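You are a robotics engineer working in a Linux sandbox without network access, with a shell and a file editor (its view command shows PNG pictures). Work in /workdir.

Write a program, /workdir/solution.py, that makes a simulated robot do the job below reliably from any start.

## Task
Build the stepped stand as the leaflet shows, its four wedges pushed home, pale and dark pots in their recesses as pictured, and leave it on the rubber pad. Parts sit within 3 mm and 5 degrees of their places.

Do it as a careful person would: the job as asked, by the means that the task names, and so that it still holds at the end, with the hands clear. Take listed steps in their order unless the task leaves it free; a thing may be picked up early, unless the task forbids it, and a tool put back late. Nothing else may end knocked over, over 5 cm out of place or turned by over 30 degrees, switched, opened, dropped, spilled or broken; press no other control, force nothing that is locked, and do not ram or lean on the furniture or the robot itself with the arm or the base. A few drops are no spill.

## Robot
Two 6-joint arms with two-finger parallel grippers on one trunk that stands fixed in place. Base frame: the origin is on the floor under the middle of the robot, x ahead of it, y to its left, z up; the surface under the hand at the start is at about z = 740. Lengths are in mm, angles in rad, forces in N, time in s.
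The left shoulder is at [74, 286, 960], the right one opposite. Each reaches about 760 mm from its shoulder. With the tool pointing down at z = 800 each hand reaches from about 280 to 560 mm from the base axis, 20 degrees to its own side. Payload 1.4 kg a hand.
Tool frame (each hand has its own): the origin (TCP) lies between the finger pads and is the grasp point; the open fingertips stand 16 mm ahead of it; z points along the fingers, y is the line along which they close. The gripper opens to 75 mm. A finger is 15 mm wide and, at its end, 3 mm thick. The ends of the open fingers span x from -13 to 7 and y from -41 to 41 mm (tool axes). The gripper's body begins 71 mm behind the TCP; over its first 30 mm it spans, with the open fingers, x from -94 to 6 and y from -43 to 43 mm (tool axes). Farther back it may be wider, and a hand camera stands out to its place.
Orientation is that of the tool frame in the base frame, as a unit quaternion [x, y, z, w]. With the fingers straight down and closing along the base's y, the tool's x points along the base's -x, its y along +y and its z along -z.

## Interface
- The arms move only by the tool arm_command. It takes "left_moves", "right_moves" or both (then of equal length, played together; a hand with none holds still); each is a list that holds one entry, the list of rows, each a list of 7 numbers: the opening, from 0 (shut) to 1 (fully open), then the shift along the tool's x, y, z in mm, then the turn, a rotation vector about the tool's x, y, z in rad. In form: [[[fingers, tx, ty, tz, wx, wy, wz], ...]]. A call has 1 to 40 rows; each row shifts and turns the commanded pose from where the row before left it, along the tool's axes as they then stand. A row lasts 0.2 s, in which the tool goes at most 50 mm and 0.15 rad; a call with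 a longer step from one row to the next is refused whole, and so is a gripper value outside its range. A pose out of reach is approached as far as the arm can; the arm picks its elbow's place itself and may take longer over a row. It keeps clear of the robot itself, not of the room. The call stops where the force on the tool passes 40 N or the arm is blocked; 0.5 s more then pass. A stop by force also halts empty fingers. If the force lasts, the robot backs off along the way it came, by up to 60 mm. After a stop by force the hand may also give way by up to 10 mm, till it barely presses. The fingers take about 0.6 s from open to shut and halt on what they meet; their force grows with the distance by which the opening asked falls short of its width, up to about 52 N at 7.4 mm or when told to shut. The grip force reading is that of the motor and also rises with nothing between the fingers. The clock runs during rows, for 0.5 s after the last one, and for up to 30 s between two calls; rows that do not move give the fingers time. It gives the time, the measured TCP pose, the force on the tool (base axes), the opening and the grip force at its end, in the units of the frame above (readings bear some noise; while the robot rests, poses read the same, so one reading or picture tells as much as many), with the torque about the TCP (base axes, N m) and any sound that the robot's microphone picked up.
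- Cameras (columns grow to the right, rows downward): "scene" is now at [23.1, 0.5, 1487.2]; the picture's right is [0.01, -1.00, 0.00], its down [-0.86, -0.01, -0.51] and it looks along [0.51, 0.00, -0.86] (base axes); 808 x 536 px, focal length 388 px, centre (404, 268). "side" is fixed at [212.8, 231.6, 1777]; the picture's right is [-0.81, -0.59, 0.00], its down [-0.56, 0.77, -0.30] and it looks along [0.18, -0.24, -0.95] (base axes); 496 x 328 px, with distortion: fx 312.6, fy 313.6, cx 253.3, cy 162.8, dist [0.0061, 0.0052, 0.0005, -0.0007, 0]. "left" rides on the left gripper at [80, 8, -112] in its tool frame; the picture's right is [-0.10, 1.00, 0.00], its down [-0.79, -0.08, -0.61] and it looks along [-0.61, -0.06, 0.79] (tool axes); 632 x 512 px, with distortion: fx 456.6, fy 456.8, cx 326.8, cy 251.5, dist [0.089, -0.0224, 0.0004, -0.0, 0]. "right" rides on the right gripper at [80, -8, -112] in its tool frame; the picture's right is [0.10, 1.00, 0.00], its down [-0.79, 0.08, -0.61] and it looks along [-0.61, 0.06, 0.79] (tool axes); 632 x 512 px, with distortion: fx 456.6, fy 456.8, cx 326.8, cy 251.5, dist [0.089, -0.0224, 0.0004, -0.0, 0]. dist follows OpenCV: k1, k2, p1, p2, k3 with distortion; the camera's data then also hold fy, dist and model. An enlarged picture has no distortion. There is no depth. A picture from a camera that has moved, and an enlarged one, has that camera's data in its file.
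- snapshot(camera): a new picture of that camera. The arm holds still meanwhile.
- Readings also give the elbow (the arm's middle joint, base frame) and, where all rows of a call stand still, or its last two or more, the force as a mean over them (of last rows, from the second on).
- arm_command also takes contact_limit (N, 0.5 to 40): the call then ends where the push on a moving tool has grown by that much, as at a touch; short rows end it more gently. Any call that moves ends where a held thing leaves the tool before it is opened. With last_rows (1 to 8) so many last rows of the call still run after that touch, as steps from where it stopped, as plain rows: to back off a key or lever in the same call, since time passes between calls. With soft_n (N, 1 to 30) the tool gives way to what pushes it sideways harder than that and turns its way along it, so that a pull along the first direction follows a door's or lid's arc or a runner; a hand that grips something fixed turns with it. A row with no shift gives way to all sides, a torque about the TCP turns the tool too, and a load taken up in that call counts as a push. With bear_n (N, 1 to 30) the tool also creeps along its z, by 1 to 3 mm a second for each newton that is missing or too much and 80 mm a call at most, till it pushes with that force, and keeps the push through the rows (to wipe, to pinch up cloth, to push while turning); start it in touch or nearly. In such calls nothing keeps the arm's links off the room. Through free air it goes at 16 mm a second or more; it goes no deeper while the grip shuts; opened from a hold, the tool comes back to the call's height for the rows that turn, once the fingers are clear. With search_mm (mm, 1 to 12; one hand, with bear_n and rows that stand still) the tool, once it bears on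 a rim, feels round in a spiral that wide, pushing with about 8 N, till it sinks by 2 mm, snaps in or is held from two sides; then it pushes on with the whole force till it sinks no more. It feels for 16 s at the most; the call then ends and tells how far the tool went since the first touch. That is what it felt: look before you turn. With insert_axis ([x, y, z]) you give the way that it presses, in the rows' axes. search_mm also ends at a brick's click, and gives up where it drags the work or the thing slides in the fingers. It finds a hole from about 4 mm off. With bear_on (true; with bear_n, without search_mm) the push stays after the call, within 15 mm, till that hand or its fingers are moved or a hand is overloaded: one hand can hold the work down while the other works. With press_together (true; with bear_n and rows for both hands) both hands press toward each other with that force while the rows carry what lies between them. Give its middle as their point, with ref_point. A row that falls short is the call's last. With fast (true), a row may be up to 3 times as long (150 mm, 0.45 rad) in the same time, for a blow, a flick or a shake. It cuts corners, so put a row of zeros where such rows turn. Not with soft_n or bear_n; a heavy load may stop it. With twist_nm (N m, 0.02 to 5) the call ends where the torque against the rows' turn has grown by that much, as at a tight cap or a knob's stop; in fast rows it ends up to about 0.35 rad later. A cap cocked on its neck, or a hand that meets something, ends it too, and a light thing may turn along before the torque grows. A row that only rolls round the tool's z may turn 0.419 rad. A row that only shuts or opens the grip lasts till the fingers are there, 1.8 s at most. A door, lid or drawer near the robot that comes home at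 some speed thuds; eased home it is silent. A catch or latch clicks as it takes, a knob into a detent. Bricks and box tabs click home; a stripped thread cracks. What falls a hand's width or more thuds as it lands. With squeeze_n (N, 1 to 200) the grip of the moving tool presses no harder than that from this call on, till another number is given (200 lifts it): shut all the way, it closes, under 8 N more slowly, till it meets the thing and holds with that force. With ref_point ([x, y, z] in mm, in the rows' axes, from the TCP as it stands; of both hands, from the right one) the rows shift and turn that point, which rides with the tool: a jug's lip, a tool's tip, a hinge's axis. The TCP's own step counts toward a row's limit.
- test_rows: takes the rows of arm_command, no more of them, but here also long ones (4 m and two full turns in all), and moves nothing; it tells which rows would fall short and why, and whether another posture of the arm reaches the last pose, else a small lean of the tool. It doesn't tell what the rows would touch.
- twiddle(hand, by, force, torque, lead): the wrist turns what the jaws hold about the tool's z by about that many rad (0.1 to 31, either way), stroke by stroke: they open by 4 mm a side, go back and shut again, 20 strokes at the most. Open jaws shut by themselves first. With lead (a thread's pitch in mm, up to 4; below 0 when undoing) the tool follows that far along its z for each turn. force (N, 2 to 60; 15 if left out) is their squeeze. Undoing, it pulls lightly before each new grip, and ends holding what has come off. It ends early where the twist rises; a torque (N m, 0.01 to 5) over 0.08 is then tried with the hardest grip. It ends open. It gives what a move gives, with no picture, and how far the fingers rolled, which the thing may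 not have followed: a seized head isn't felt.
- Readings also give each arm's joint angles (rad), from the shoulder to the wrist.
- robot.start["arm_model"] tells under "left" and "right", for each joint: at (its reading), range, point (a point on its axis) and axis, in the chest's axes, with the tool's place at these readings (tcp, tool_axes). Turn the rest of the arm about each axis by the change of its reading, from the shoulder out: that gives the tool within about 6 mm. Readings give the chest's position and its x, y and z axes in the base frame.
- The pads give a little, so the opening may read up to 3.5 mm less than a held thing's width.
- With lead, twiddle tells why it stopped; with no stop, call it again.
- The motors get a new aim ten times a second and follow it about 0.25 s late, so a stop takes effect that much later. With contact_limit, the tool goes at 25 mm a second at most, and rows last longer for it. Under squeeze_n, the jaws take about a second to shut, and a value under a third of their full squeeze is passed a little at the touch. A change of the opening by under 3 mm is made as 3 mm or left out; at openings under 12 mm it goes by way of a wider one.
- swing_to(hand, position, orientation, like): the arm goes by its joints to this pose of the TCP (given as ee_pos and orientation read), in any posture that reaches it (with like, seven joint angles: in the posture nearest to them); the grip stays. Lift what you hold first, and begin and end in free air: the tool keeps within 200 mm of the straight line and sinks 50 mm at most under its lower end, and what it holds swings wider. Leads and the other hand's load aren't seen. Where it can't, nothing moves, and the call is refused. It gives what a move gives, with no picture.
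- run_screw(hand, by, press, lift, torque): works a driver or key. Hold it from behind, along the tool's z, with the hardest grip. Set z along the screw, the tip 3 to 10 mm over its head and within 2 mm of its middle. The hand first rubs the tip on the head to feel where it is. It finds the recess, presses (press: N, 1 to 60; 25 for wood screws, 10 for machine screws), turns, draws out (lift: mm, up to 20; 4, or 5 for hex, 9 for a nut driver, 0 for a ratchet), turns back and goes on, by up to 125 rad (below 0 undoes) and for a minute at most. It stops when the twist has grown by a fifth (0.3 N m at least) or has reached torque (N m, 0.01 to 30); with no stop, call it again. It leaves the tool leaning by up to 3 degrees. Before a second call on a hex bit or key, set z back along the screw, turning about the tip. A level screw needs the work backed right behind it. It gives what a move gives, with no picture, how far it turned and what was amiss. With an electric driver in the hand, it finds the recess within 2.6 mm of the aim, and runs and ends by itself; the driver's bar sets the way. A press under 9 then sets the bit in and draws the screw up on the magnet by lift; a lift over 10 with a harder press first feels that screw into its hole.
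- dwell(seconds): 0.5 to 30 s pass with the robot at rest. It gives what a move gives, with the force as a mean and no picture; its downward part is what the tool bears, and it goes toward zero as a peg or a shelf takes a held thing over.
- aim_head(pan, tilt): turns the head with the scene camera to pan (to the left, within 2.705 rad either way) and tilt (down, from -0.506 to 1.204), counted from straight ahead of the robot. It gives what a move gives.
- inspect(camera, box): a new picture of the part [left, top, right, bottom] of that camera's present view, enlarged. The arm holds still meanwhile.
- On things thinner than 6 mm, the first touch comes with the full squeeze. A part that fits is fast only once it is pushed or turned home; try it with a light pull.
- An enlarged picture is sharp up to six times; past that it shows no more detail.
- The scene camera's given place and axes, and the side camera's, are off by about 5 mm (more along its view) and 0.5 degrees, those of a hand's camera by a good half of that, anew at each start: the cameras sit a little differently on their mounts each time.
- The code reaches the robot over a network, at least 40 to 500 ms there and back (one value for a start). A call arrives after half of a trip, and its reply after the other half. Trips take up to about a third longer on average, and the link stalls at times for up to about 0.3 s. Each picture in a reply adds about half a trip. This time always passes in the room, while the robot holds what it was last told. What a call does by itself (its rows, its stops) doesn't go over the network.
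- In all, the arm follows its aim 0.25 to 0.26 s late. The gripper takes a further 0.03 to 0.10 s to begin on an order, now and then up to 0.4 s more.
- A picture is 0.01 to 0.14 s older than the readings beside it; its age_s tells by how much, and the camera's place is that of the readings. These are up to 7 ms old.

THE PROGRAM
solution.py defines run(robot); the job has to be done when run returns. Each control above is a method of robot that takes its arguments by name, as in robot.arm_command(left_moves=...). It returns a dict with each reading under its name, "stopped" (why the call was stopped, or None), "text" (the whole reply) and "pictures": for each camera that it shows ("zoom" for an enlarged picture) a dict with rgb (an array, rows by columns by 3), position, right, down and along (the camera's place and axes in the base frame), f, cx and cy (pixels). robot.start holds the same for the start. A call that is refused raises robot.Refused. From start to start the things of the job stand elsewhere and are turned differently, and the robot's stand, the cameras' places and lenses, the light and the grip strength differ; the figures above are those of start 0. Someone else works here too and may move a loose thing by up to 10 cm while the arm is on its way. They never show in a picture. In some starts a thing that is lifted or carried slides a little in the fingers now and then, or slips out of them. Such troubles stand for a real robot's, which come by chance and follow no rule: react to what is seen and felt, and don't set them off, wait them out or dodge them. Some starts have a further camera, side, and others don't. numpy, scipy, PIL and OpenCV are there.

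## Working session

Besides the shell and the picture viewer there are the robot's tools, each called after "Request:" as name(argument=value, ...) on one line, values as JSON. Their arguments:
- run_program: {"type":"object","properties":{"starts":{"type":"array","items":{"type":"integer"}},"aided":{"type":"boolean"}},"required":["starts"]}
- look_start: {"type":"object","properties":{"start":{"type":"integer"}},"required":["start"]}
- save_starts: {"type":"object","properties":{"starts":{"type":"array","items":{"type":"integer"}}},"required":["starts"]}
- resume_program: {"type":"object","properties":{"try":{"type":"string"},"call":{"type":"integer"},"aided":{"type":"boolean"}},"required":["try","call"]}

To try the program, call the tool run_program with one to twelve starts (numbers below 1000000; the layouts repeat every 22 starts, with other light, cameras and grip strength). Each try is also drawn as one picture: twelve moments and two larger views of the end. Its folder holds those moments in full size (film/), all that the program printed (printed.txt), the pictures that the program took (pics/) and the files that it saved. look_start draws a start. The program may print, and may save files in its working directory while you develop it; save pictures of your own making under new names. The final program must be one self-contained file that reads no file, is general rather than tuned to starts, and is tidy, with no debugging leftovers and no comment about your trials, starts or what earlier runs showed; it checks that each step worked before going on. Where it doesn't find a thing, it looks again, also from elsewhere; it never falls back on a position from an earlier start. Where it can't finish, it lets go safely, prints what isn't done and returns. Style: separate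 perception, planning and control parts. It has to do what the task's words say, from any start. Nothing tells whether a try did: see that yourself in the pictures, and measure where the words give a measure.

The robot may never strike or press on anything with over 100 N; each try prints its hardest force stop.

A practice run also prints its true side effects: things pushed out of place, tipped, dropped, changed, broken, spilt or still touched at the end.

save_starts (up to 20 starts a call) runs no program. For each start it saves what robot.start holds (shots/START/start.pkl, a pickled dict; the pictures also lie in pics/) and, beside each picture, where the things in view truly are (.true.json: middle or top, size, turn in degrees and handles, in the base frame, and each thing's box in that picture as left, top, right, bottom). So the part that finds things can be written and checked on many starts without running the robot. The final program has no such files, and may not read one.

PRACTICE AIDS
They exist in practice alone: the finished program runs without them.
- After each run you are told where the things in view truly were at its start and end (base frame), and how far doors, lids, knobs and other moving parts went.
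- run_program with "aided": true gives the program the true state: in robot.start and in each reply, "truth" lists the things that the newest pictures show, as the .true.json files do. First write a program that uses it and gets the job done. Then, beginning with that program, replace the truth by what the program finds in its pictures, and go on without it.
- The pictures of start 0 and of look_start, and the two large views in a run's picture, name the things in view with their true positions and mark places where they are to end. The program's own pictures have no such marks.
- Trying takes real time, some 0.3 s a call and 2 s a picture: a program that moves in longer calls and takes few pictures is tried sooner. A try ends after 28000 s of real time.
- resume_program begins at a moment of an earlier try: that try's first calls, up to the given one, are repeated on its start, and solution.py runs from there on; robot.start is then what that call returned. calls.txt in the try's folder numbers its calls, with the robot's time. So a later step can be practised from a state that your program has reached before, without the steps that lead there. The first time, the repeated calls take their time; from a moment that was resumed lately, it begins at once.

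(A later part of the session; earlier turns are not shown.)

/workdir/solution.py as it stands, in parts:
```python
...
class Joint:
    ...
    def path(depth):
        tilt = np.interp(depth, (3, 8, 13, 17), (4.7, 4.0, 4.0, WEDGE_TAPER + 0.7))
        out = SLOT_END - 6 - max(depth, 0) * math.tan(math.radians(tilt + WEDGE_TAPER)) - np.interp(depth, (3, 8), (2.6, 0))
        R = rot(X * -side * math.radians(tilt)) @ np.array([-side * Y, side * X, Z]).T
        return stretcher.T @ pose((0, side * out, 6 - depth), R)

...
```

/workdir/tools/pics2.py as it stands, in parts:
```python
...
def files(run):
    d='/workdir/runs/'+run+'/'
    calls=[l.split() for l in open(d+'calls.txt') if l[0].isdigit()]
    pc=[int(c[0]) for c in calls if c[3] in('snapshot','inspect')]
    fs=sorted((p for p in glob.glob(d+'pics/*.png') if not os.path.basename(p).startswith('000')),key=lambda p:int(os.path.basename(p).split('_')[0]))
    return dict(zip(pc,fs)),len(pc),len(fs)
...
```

```bash
cd /workdir; cp solution.py old/solution_072.py; cmp solution.py runs/072_start234/solution.py && echo same; python3 tools/score2.py <<'E'
234|415 -100|b 404 -207 847 1;b 402 -36 846 1;t 463 -121 772 -89;t 339 -122 772 -89;w 340 -222 779 90;w 338 -22 779 -89;w 464 -221 778 91;w 462 -21 778 -88;s 328 -123 807 -89;p 329 -82 835 91;d 392 -81 867 -90;s 391 -121 839 -89;d 452 -160 899 -180;p 392 -160 867 0;s 452 -121 871 -90
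235|315 0|b 315 -103 846 1;b 312 68 847 1;t 373 -16 772 -89;t 250 -19 772 91;w 247 81 778 -88;w 375 -116 777 -89;w 371 84 778 -88;s 363 -16 871 -89;p 363 24 899 -88;d 364 -56 899 -89;s 239 -19 807 -89;d 300 22 867 -89;p 238 21 835 -179;s 301 -18 839 -89;p 301 -58 867 91
236|415 0|b 405 -107 846 2;b 397 65 847 2;t 461 -18 772 -88;t 337 -24 772 -88;w 341 -124 780 91;w 332 76 778 -87;w 465 -118 779 -88;w 456 81 777 -86;s 388 -22 839 -88;p 325 16 835 -178;d 453 -59 899 93;s 326 -24 807 -87;d 387 19 867 -88;p 389 -62 867 92;s 451 -19 871 -87;p 450 20 899 -88
237|365 -50|b 358 -163 847 2;b 352 8 846 2;t 290 -80 772 -88;t 414 -75 772 -88;w 294 -180 778 91;w 286 20 778 -86;w 418 -175 778 -89;w 410 25 779 -87;s 280 -80 807 -87;p 278 -41 835 3;d 405 -116 899 -178;s 342 -78 839 -88;d 283 -121 835 -88;p 403 -35 899 -177;s 404 -75 871 -88;p 344 -118 867 -87
E
python3 - <<'E'
import glob,os,cv2,numpy as np
ims=[]
for r in ['071_start%d'%s for s in (224,225,227,228,229,230,231,232,233)]+['072_start%d'%s for s in range(234,238)]:
    fs=sorted(glob.glob('runs/%s/pics/*zoom.png'%r),key=lambda p:int(os.path.basename(p).split('_')[0]))
    im=cv2.imread(fs[-1]); s=min(400/im.shape[1],280/im.shape[0]); im=cv2.resize(im,None,fx=s,fy=s,interpolation=cv2.INTER_AREA)
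    c=np.zeros((280,400,3),np.uint8); c[:im.shape[0],:im.shape[1]]=im; cv2.putText(c,r[-3:],(3,14),0,0.5,(0,255,255),1); ims.append(c)
while len(ims)%4: ims.append(np.zeros((280,400,3),np.uint8))
cv2.imwrite('/tmp/b.jpg',np.vstack([np.hstack(ims[i:i+4]) for i in range(0,len(ims),4)])); print('written')
E
```

```text
same
234 span 171 t 0.7 w 1.2 s 0.8 p 2.0 d 2.1 turn 1.3 pad margin 9
235 span 171 t 1.1 w 1.1 s 0.6 p 1.1 d 0.9 turn 1.0 pad margin 19
236 span 172 t 0.7 w 2.0 s 0.7 p 2.0 d 0.9 turn 1.7 pad margin 4
237 span 171 t 0.7 w 1.5 s 0.9 p 1.5 d 1.5 turn 2.0 pad margin 9
written
```

View /tmp/b.jpg

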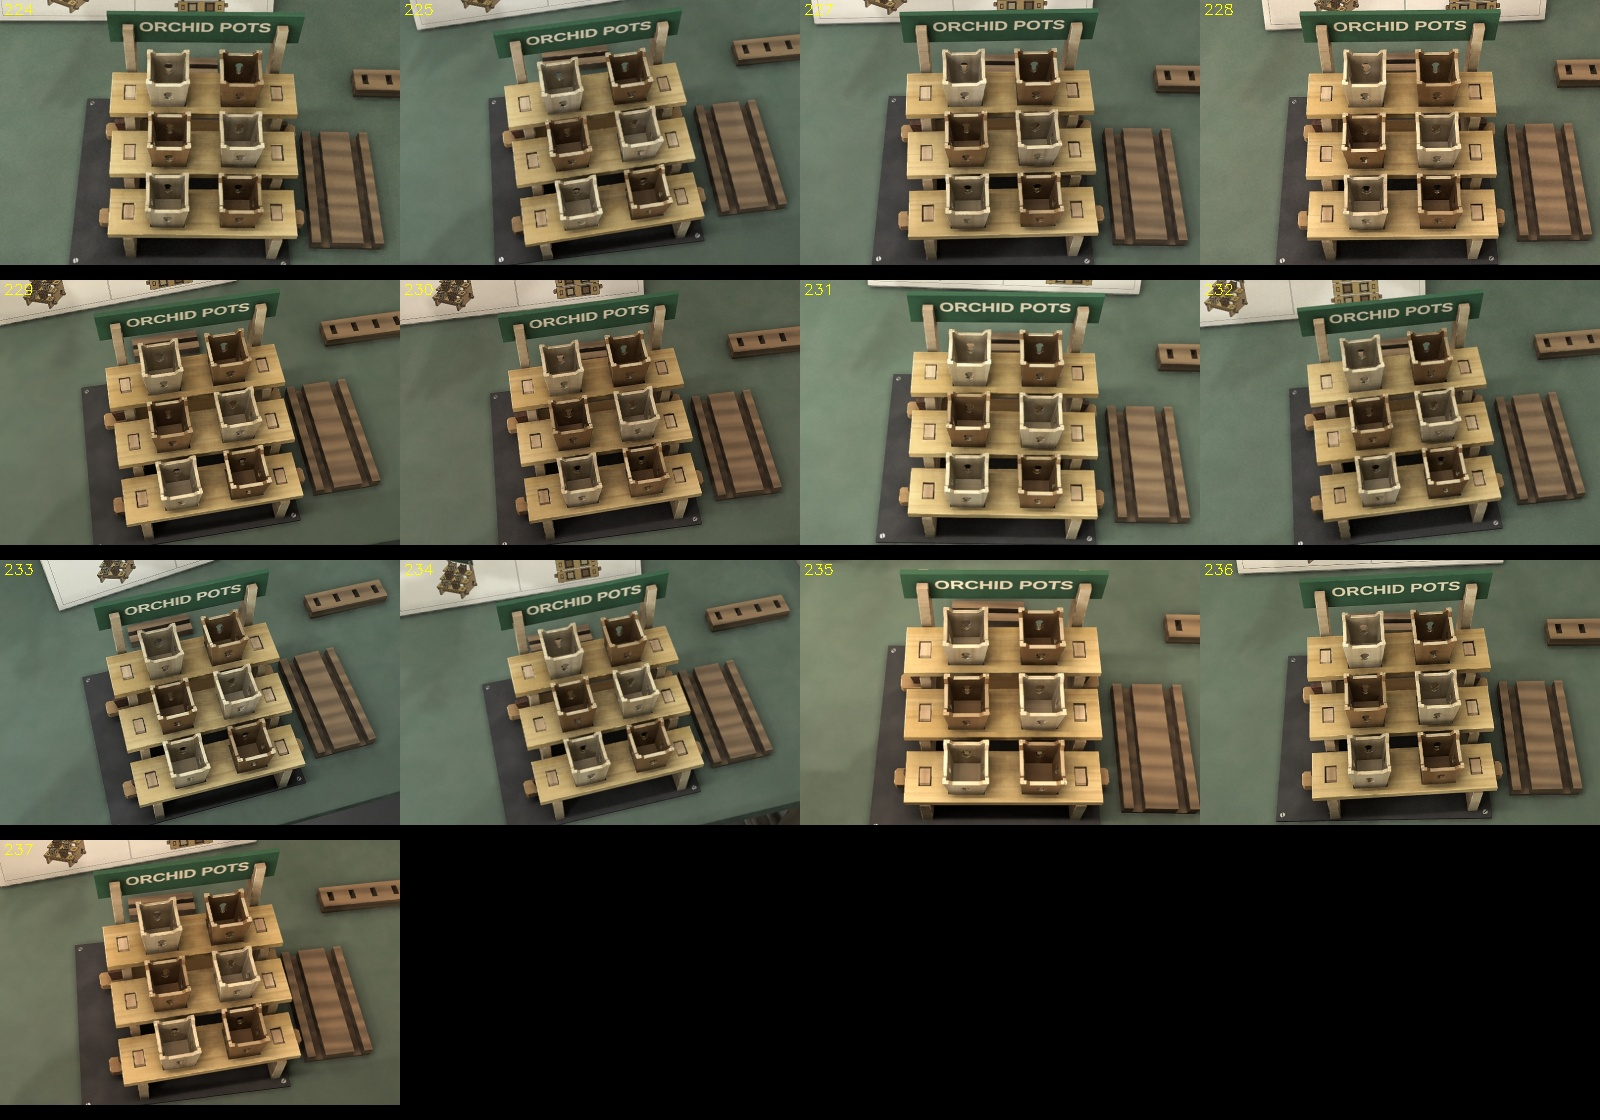

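View /workdir/runs/072_start235/film.png

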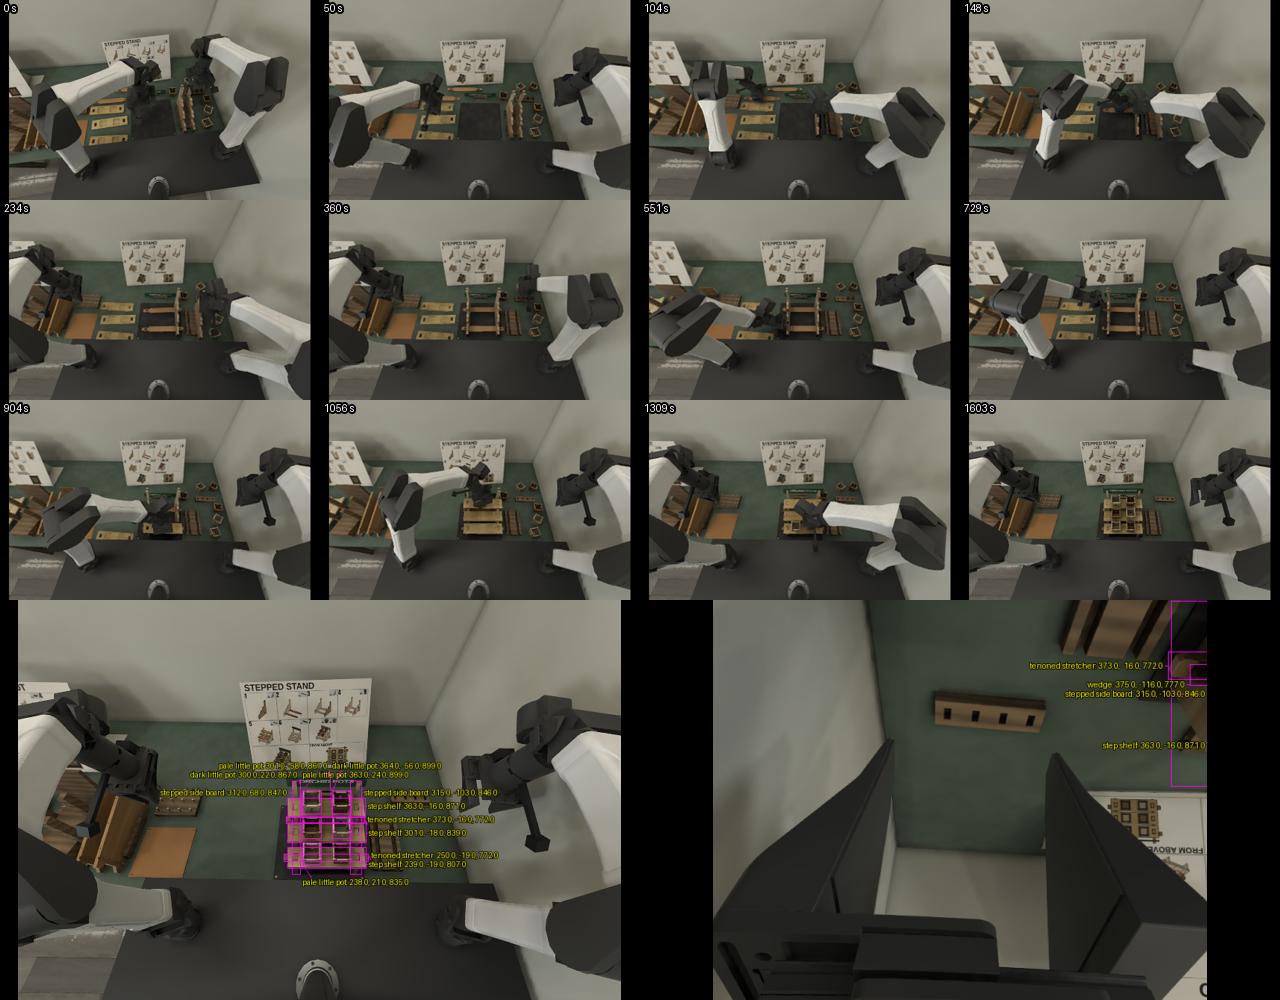

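```bash
cd /workdir; timeout 40 python3 - <<'E'
import glob,os,cv2,json,numpy as np
def last_view(run,t_hi,pts,names):
    fs=sorted(glob.glob('runs/%s/pics/*.png'%run),key=lambda p:int(os.path.basename(p).split('_')[0]))
    fs=[f for f in fs if not os.path.basename(f).startswith('000')]
    calls=[l.split() for l in open('runs/%s/calls.txt'%run)]
    pc=[c for c in calls if c[-1] in('inspect','snapshot')]
    out=[]
    for c,f in zip(pc[::-1],fs[::-1]):
        if c[-1]=='inspect' and 450<float(c[1])<t_hi: out.append((float(c[1]),f))
    return out[::-1]
v=last_view('072_start235',830,0,0); v=v[::max(1,len(v)//12)][:12]
ims=[]
for t,f in v:
    im=cv2.imread(f); s=min(400/im.shape[1],280/im.shape[0]); im=cv2.resize(im,None,fx=s,fy=s,interpolation=cv2.INTER_AREA)
    c=np.zeros((280,400,3),np.uint8); c[:im.shape[0],:im.shape[1]]=im; cv2.putText(c,'%d %s'%(t,os.path.basename(f)[:4]),(3,14),0,0.5,(0,255,255),1); ims.append(c)
while len(ims)%4: ims.append(np.zeros((280,400,3),np.uint8))
cv2.imwrite('/tmp/c.jpg',np.vstack([np.hstack(ims[i:i+4]) for i in range(0,len(ims),4)])); print('written')
E
```

```text
written
```

View /tmp/c.jpg

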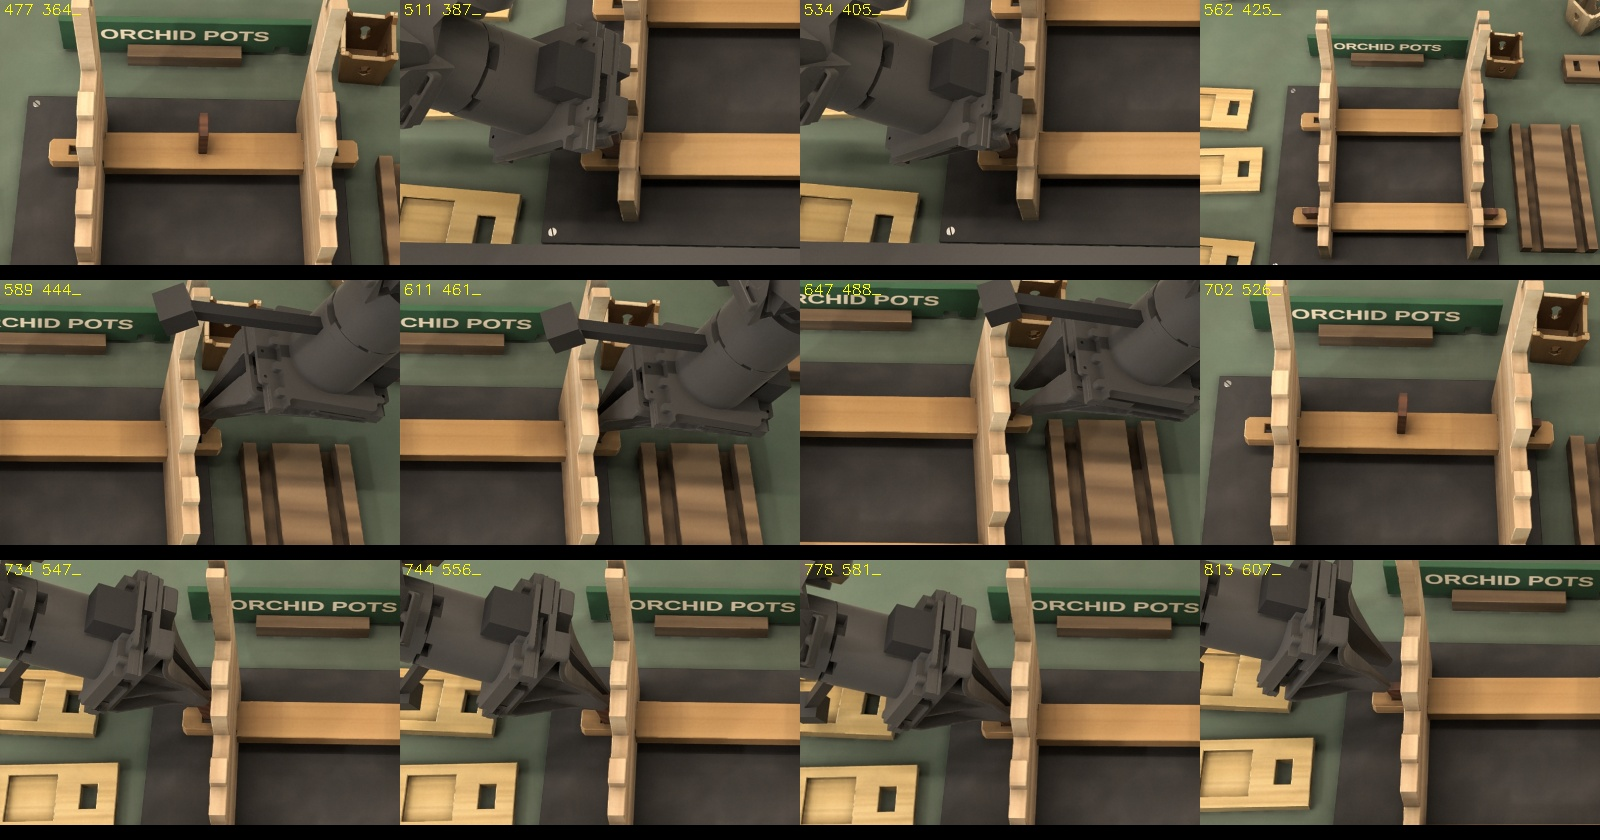

